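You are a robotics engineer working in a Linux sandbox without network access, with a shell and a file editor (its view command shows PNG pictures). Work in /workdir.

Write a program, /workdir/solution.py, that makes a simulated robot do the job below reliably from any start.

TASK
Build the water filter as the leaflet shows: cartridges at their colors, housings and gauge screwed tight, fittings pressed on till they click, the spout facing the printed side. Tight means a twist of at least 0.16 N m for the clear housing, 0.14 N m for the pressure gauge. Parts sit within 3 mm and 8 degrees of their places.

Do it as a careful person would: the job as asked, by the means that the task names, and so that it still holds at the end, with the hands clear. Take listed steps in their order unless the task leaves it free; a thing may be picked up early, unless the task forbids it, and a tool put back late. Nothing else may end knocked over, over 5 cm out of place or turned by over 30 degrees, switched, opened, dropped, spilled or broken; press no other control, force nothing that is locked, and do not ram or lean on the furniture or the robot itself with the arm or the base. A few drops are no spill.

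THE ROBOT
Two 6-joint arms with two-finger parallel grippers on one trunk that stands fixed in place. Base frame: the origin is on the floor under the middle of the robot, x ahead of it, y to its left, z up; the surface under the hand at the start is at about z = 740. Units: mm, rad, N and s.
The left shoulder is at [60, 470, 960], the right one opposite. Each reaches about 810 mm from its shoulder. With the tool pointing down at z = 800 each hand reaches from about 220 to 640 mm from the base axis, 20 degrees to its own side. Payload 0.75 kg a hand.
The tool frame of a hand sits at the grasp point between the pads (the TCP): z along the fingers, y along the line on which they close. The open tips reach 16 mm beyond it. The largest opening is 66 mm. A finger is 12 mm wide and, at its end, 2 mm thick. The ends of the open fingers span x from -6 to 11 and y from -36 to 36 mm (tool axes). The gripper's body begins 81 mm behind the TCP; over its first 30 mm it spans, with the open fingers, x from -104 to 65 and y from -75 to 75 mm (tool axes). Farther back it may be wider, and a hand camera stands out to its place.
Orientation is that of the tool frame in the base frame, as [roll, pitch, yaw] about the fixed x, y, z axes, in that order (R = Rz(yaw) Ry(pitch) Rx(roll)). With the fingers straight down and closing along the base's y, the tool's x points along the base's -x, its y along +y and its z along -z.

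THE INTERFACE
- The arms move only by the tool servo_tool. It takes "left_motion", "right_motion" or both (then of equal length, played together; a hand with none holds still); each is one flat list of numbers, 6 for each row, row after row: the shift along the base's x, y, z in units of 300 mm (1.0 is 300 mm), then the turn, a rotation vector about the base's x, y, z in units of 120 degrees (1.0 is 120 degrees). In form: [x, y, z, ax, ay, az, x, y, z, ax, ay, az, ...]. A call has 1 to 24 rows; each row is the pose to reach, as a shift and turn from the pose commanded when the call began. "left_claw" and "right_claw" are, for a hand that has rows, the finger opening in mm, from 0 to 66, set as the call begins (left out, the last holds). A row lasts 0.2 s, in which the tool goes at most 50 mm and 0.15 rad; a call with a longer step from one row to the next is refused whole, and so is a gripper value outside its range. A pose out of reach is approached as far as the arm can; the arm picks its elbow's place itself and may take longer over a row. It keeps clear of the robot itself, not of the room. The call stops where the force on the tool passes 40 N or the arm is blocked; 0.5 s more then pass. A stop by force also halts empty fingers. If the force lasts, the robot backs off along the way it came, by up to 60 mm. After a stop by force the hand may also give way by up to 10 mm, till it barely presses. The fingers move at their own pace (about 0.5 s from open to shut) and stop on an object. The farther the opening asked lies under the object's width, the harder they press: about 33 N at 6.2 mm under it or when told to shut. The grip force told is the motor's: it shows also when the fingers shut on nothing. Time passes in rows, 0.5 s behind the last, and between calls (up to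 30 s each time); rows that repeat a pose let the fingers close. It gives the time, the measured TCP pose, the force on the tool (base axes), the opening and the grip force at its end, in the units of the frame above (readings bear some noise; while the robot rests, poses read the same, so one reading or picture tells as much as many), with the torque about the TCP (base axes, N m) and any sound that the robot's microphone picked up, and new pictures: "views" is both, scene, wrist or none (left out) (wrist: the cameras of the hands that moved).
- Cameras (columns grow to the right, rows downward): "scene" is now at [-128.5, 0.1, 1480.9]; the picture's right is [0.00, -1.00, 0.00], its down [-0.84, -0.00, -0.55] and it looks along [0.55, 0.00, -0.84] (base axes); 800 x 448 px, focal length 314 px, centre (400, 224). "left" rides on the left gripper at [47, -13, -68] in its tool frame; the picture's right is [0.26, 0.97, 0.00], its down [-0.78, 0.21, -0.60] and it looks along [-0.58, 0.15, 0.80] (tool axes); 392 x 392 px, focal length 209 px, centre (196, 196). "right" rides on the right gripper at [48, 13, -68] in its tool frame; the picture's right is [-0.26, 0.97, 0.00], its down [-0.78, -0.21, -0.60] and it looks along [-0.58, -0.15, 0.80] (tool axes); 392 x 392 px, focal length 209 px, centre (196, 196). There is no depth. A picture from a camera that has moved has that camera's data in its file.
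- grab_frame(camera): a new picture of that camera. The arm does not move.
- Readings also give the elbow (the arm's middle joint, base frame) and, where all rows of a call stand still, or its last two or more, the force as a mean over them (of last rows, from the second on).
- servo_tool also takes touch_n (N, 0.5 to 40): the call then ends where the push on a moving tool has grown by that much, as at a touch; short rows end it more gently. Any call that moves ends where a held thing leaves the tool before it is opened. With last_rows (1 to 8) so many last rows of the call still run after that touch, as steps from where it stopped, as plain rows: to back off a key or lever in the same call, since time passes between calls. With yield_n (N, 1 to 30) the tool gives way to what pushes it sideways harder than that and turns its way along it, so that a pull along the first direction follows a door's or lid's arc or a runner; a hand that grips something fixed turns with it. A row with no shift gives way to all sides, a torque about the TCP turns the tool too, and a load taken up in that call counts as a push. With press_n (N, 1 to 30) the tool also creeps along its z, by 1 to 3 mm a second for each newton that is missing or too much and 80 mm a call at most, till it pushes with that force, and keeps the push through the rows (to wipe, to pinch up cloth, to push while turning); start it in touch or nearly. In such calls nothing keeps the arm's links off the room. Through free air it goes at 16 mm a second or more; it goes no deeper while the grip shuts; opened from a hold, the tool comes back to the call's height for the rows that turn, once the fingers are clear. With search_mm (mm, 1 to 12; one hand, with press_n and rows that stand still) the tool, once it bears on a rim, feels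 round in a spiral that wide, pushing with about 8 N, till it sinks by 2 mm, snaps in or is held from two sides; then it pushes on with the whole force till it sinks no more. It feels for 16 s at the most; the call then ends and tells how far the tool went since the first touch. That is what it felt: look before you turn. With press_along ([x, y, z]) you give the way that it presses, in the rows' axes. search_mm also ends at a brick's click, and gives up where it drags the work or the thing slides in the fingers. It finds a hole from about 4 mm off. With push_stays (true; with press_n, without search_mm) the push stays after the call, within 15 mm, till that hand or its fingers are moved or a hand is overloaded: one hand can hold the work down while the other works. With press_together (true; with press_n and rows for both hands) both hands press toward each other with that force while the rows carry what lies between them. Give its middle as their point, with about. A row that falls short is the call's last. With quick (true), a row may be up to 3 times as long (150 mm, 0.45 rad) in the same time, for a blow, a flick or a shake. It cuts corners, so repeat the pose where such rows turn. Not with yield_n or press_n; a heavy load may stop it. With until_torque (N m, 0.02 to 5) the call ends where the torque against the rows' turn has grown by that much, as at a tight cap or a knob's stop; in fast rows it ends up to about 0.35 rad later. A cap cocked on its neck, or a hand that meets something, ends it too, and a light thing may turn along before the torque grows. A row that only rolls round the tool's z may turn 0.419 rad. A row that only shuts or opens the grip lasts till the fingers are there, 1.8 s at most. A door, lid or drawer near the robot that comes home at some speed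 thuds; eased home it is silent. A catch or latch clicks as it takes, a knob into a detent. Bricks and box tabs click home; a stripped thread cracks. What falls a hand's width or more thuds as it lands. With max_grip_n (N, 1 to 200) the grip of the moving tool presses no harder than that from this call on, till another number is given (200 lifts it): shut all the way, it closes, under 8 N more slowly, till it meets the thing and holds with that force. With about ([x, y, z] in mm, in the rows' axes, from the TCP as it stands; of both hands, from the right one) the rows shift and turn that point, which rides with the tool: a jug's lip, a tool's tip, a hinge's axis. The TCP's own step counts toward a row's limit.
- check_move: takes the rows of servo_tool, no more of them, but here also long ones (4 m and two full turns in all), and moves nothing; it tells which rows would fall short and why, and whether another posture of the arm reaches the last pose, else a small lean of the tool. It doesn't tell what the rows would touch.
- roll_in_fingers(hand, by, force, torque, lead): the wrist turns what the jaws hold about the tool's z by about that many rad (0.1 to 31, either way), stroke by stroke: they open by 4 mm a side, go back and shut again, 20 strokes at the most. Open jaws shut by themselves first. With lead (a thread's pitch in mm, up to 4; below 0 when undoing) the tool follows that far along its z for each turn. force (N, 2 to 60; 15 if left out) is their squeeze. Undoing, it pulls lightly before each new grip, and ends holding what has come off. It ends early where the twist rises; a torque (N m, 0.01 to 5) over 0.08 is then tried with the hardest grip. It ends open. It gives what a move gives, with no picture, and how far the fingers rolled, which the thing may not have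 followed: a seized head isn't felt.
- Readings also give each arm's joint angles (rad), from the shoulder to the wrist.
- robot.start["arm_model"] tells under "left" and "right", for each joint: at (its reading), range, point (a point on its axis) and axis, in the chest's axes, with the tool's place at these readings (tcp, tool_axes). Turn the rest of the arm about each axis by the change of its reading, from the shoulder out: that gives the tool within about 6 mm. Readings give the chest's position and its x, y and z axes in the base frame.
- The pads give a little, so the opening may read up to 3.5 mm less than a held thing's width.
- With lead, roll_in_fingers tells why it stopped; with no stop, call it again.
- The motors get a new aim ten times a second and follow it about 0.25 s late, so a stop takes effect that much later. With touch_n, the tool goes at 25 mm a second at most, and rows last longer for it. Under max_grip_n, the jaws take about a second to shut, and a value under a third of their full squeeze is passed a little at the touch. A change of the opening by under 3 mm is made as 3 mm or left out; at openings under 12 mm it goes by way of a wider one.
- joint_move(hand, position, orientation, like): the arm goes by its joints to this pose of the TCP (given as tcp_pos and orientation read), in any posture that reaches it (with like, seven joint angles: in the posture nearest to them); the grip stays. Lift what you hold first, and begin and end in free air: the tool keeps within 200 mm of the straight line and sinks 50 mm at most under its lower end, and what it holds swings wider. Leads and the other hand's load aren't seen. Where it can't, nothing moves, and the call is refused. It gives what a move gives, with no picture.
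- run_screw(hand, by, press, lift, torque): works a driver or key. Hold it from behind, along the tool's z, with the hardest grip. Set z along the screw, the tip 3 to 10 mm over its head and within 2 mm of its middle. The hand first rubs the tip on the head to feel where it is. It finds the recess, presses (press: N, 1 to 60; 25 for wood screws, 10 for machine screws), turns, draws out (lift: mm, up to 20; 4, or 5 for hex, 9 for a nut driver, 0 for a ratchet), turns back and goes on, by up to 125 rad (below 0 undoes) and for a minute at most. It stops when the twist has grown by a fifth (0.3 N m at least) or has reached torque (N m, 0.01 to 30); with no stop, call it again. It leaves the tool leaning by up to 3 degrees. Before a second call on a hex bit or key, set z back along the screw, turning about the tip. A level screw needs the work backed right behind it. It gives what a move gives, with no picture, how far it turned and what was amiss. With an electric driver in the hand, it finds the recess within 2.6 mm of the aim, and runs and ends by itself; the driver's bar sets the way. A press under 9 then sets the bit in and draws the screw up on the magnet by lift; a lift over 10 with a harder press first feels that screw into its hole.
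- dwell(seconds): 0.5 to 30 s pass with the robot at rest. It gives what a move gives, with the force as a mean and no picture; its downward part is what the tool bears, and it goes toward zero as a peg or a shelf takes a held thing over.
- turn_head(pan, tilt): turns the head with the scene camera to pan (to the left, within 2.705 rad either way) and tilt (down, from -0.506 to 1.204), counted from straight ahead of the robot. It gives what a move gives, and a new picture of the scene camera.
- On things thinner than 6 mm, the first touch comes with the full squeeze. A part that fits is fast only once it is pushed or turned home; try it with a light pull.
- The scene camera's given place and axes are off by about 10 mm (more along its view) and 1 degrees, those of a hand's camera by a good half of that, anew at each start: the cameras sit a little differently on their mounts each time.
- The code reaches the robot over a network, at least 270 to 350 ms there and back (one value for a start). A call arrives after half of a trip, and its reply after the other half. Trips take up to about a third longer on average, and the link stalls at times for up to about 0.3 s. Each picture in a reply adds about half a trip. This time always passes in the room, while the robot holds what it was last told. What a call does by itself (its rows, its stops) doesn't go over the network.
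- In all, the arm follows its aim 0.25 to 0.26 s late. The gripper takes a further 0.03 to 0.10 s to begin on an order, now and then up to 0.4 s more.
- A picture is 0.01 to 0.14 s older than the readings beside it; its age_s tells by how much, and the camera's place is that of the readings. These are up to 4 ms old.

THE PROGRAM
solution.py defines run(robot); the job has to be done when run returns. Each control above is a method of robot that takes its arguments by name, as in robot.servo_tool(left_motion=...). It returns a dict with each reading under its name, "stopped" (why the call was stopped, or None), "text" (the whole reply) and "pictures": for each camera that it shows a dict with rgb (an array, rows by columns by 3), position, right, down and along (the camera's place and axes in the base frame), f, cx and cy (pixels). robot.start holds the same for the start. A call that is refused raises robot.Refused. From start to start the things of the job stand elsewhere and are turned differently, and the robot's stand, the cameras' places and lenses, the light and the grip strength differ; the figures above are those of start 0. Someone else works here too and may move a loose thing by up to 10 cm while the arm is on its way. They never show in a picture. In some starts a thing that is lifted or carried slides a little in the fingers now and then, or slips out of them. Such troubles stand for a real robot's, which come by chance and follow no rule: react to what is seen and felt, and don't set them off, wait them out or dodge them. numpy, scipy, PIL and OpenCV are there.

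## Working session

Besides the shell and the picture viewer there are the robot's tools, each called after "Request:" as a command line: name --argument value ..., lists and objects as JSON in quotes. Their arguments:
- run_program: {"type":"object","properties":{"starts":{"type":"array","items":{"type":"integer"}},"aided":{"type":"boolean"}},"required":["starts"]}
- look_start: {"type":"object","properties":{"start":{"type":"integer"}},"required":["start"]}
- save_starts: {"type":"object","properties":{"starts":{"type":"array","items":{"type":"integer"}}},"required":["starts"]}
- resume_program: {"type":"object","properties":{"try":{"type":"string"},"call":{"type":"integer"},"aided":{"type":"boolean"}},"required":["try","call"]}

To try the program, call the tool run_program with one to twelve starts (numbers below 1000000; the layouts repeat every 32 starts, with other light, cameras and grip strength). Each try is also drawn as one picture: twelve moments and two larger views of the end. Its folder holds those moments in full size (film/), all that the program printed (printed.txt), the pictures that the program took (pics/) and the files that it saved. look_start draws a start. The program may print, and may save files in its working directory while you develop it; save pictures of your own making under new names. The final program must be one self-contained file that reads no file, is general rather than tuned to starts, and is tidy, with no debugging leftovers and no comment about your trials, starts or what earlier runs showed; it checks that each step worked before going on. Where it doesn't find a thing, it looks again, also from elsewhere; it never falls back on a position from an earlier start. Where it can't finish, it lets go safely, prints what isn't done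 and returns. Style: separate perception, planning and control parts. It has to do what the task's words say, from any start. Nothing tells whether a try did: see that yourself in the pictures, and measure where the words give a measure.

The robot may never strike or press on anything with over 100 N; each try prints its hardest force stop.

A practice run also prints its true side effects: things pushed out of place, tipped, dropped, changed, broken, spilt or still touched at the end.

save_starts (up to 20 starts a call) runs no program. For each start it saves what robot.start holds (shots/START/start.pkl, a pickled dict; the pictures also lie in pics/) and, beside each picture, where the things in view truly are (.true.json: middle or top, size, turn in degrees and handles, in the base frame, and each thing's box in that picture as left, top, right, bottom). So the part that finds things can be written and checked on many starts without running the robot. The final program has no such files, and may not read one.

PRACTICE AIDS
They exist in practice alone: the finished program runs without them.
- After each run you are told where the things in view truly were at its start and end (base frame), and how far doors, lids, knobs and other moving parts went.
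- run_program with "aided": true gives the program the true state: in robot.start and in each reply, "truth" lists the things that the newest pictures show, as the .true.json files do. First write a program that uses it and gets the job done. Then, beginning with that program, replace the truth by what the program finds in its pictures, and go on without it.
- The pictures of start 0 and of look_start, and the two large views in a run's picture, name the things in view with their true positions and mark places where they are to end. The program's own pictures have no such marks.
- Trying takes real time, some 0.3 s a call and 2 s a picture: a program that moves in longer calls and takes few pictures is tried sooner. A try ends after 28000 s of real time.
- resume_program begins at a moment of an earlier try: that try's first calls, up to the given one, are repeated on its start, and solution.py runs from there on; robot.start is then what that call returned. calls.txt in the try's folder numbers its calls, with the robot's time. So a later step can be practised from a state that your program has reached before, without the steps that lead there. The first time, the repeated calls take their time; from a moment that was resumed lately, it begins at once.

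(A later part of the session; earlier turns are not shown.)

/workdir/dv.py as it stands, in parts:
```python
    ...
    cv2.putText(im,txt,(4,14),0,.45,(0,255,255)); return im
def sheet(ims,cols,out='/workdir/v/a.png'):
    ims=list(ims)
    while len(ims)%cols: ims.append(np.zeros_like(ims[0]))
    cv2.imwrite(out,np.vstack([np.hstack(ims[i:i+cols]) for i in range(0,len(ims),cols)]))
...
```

View /workdir/runs/063_start165/film.png

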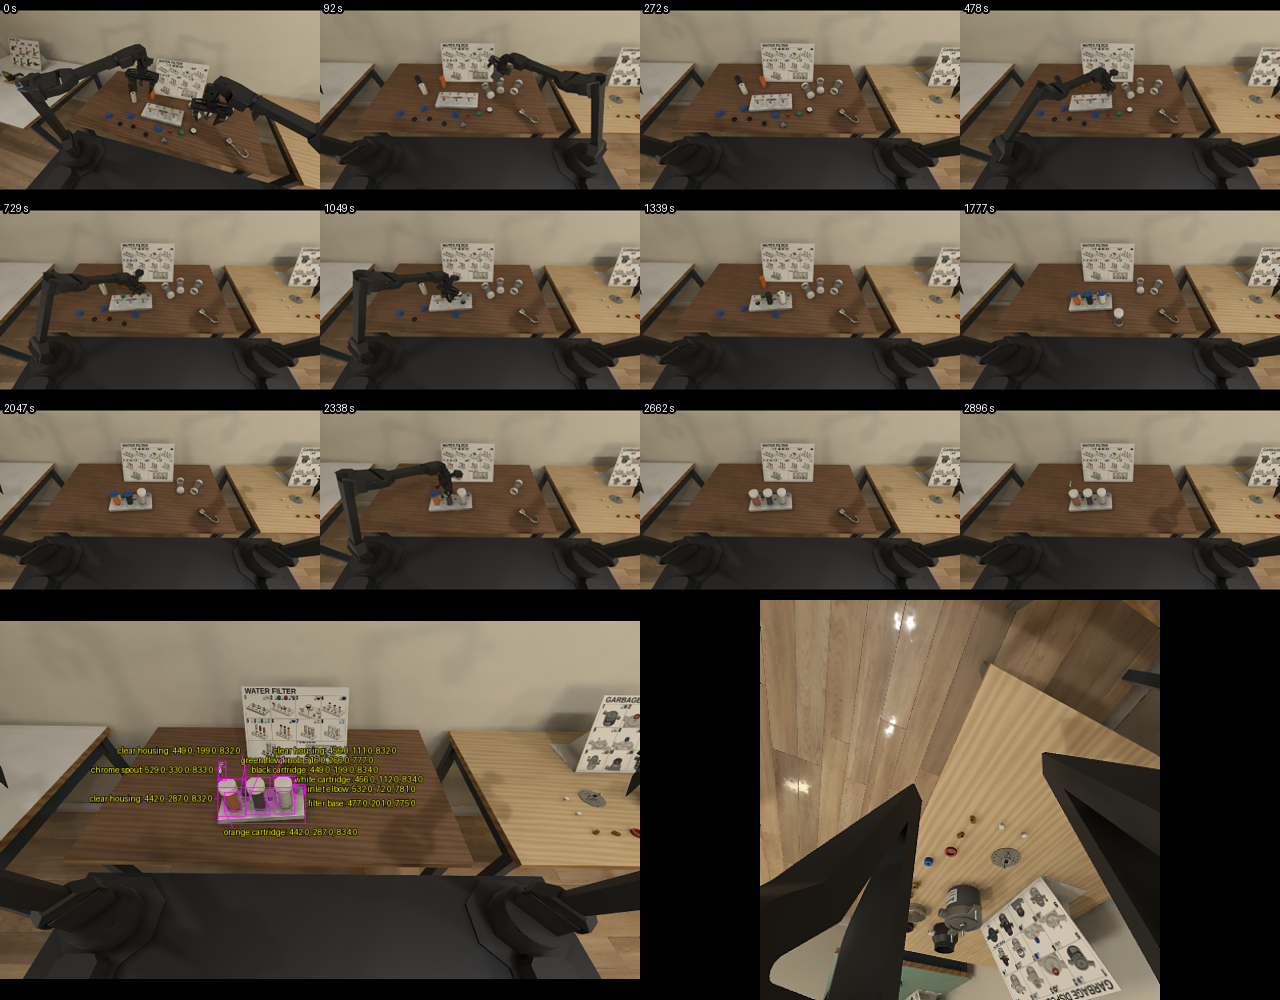

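```bash
cd /workdir; grep -n "Overload" solution.py; for n in $(grep -n "except Overload" solution.py | cut -d: -f1); do echo "--- $n"; sed -n "$((n-22)),$((n+10))p" solution.py; done; grep -n "def park" -A16 solution.py; awk '{if(p!="" && $2-p>9) print prev" -> "$0; p=$2; prev=$0}' runs/063_start165/calls.txt | head -40; grep joint_move runs/063_start165/calls.txt | tr '\n' ';'
```

```text
1788:class Overload(Mishap):
1910:                    raise Overload(reading['stopped'])
2052:            except Overload:
2573:            except Overload:
--- 2052
            self.send([command])
            before, left = left, -self.error(T, point)[2]
            if before - left < 0.3 * min(step, before) and self.bearing() > limit:
                break
        return left

    def enter(self, T, point, depth, limit):
        """Passes through T, exactly just below it, and goes on down by `depth`; gives the depth that is left."""
        self.line(raised(T, 5), 5)
        self.line_up(raised(T, -1), point)
        return self.sink(raised(T, -depth), point, limit=limit)

    def haul(self, poses):
        """Pulls something heavy along the tool poses, taking most of its weight off the table meanwhile."""
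        start, lift, stops = self.tool, jacobian(self.q, PAD)[:3].T @ (0, 0, 5) / 1000 / STIFFNESS, 0
        lead = lift
        for T in raised(np.array([start, start, *poses, poses[-1]]), 2):
            q = self.posture(T)
            command = q + self.edge(q, ((q - self.q) / (0.3 * DEG)).clip(-1, 1)) + lead
            try:
                self.send(np.linspace(self.command, command, 4 + int(abs(q - self.q)[2] / (0.7 * DEG)))[1:])
                lead = (lead + 0.5 * (q - self.q)).clip(-HAUL_LEADS, HAUL_LEADS)
            except Overload:
                lead, stops = lift, stops + 1
                if stops > 3:
                    raise
        self.line(poses[-1])


# ============================================================================================= job

PARKED = {hand: solve_arm(rot_z(side * 50 * DEG) @ pose(280, 0, 130) @ rot_y(np.pi)) for hand, side in zip(HANDS, (1, -1))}
SCREW_TORQUE = 0.36
--- 2573
                return
            views.append(view)
        if len(views) > 1 and not place.fixed:
            thing.pose, thing.mount, world.tumbled = None, None, True
            if not world.caught(views[-2:], place):
                self.take_stock()
            if thing.pose is not None:
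                place.part = None
        if place.part is not None:
            world.seat(place)
        raise Mishap(f'the {place} does not sit well')

    def press(self, arm, point, most_read=np.inf):
        """Pushes down ever harder until it clicks, or the hand slides. The hand is kept from turning, and the part with it."""
        q, start, steering = arm.q, arm.tool, np.zeros(6)
        for force in range(6, 40, 3):
            error = arm.error(start, point)
            if self.link.clicked or length(error[:3]) > 8 or length(arm.read('ft_force')) > most_read:
                break
            steering += 0.6 * np.linalg.solve(jacobian(q, point), np.r_[0, 0, 0, error[3:]])
            try:
                arm.send([arm.strain(q, (0, 0, -force), point) + steering] * 2)
            except Overload:
                break

    def press_with_fingertips(self, place):
        thing, (tools, opening) = place.part, pushes_of(place.kind)
        found = self.planner.best_way(thing.pose @ tools[:, None], opening, self.planner.relief(thing), lean_weight=3.0)
        if found is None:
            raise Mishap(f'no hand reaches the {place}')
        arm, tool = self.use(found[0]), tools[found[1]]
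        self.travel(arm, arm.posture(raised(backed(thing.pose @ tool, HOVER), 8)), opening)
        self.look_at_base(arm)
2160:    def park(self, arm):
2161-        if not self.is_parked(arm):
2162-            self.travel(arm, PARKED[arm.hand])
2163-            arm.resync()
2164-
2165-    def use(self, hand):
2166-        """The arm of this hand, once the other is out of its way."""
2167-        self.park(self.arms[HANDS[hand == HANDS[0]]])
2168-        return self.arms[hand]
2169-
2170-    def look(self, arm):
2171-        return self.world.view(arm.photograph(), arm.hand)
2172-
2173-    def look_from(self, hand, q):
2174-        self.travel(self.use(hand), q, MAX_OPENING)
2175-        return self.look(self.arms[hand])
2176-
7 14.9 s turn_head -> 8 41.8 s servo_tool
36 111.6 s servo_tool -> 37 137.6 s servo_tool
58 193.6 s servo_tool -> 59 205.6 s servo_tool
98 280.1 s turn_head -> 99 291.8 s servo_tool
327 656.0 s servo_tool -> 328 671.9 s servo_tool
976 1706.5 s turn_head -> 977 1718.2 s servo_tool
1009 1777.2 s turn_head -> 1010 1786.4 s servo_tool
1173 2047.3 s turn_head -> 1174 2056.5 s servo_tool
1605 2816.9 s servo_tool -> 1606 2826.6 s servo_tool
1 0.9 s joint_move;2 2.1 s joint_move;4 7.1 s joint_move;6 13.4 s joint_move;23 84.1 s joint_move;39 142.8 s joint_move;44 156.5 s joint_move;48 170.7 s joint_move;56 188.7 s joint_move;60 206.8 s joint_move;96 271.1 s joint_move;128 347.7 s joint_move;218 482.4 s joint_move;227 504.8 s joint_move;296 605.9 s joint_move;338 690.3 s joint_move;471 906.3 s joint_move;484 929.0 s joint_move;521 995.1 s joint_move;565 1065.8 s joint_move;623 1153.3 s joint_move;650 1206.8 s joint_move;689 1269.2 s joint_move;735 1338.7 s joint_move;784 1411.0 s joint_move;886 1551.1 s joint_move;928 1619.2 s joint_move;971 1694.2 s joint_move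;975 1705.0 s joint_move;1008 1775.8 s joint_move;1154 2017.2 s joint_move;1172 2046.0 s joint_move;1201 2106.8 s joint_move;1339 2334.1 s joint_move;1357 2362.5 s joint_move;1387 2427.5 s joint_move;1512 2640.7 s joint_move;1523 2660.2 s joint_move;1552 2719.7 s joint_move;1647 2895.7 s joint_move;
```

```bash
cd /workdir; python3 - <<'EOF'
import cv2,numpy as np,glob
ims=[]
for s in range(164,176):
    F=sorted(glob.glob(f'/workdir/runs/063_start{s}/film/*.png'))
    i=cv2.imread(F[-1]); h,w=i.shape[:2]
    i=cv2.resize(i[int(h*.2):int(h*.75),int(w*.15):int(w*.85)],(400,200),interpolation=cv2.INTER_CUBIC)
    cv2.putText(i,f'{s}',(3,14),0,.5,(0,255,255)); ims.append(i)
cv2.imwrite('/workdir/v/a.png',np.vstack([np.hstack(ims[i:i+4]) for i in range(0,12,4)]))
EOF
for d in runs/058_start* runs/063_start*; do echo "$(basename $d): $(grep -c 'left the tool' $d/printed.txt) dropped, $(grep -c 'turned too far' $d/printed.txt) turned, $(grep -c 'not where' $d/printed.txt) moved"; done
```

```text
058_start152: 0 dropped, 0 turned, 0 moved
058_start153: 0 dropped, 0 turned, 1 moved
058_start154: 0 dropped, 0 turned, 3 moved
058_start155: 1 dropped, 0 turned, 0 moved
058_start156: 0 dropped, 0 turned, 0 moved
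058_start157: 0 dropped, 0 turned, 1 moved
058_start158: 0 dropped, 0 turned, 0 moved
058_start159: 0 dropped, 0 turned, 0 moved
058_start160: 0 dropped, 1 turned, 3 moved
058_start161: 0 dropped, 0 turned, 0 moved
058_start162: 1 dropped, 0 turned, 1 moved
058_start163: 2 dropped, 0 turned, 0 moved
063_start164: 0 dropped, 0 turned, 0 moved
063_start165: 0 dropped, 0 turned, 0 moved
063_start166: 0 dropped, 1 turned, 1 moved
063_start167: 1 dropped, 0 turned, 1 moved
063_start168: 0 dropped, 0 turned, 0 moved
063_start169: 0 dropped, 0 turned, 0 moved
063_start170: 0 dropped, 1 turned, 1 moved
063_start171: 0 dropped, 0 turned, 1 moved
063_start172: 1 dropped, 0 turned, 0 moved
063_start173: 0 dropped, 0 turned, 0 moved
063_start174: 0 dropped, 0 turned, 0 moved
063_start175: 0 dropped, 0 turned, 0 moved
```

View /workdir/v/a.png

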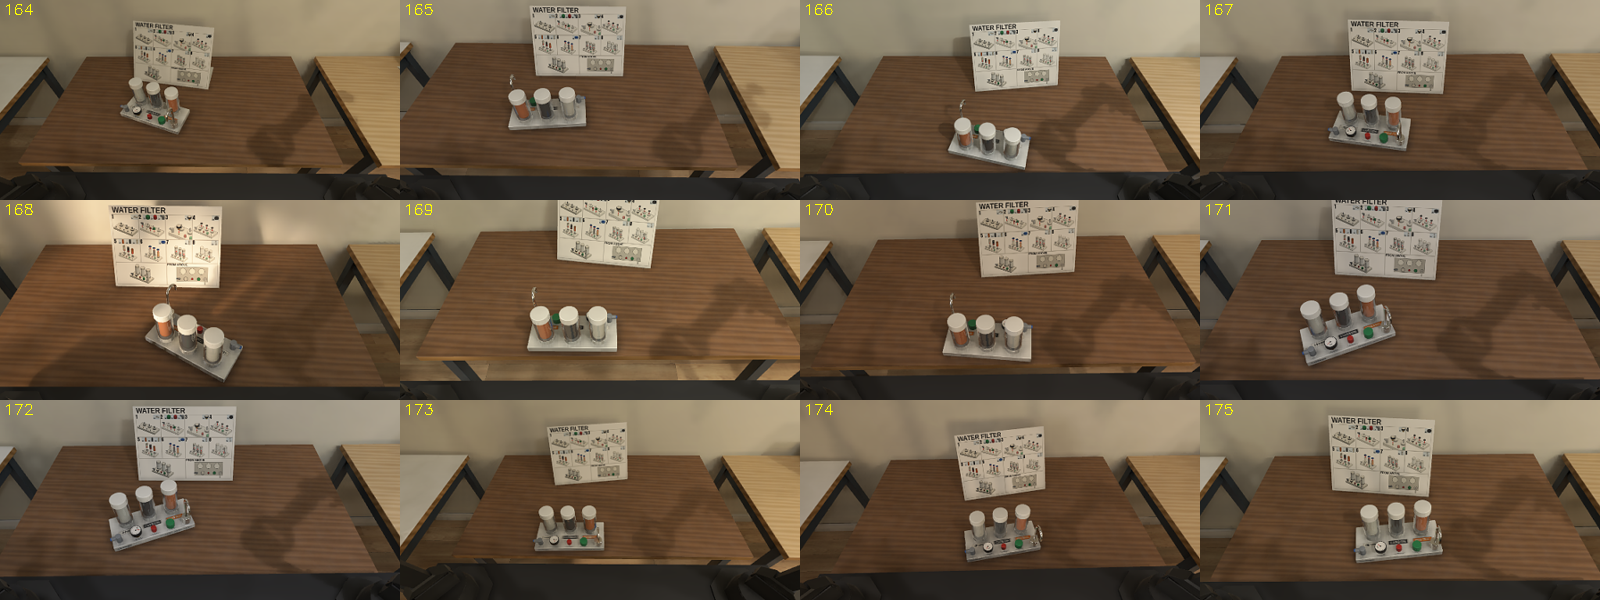

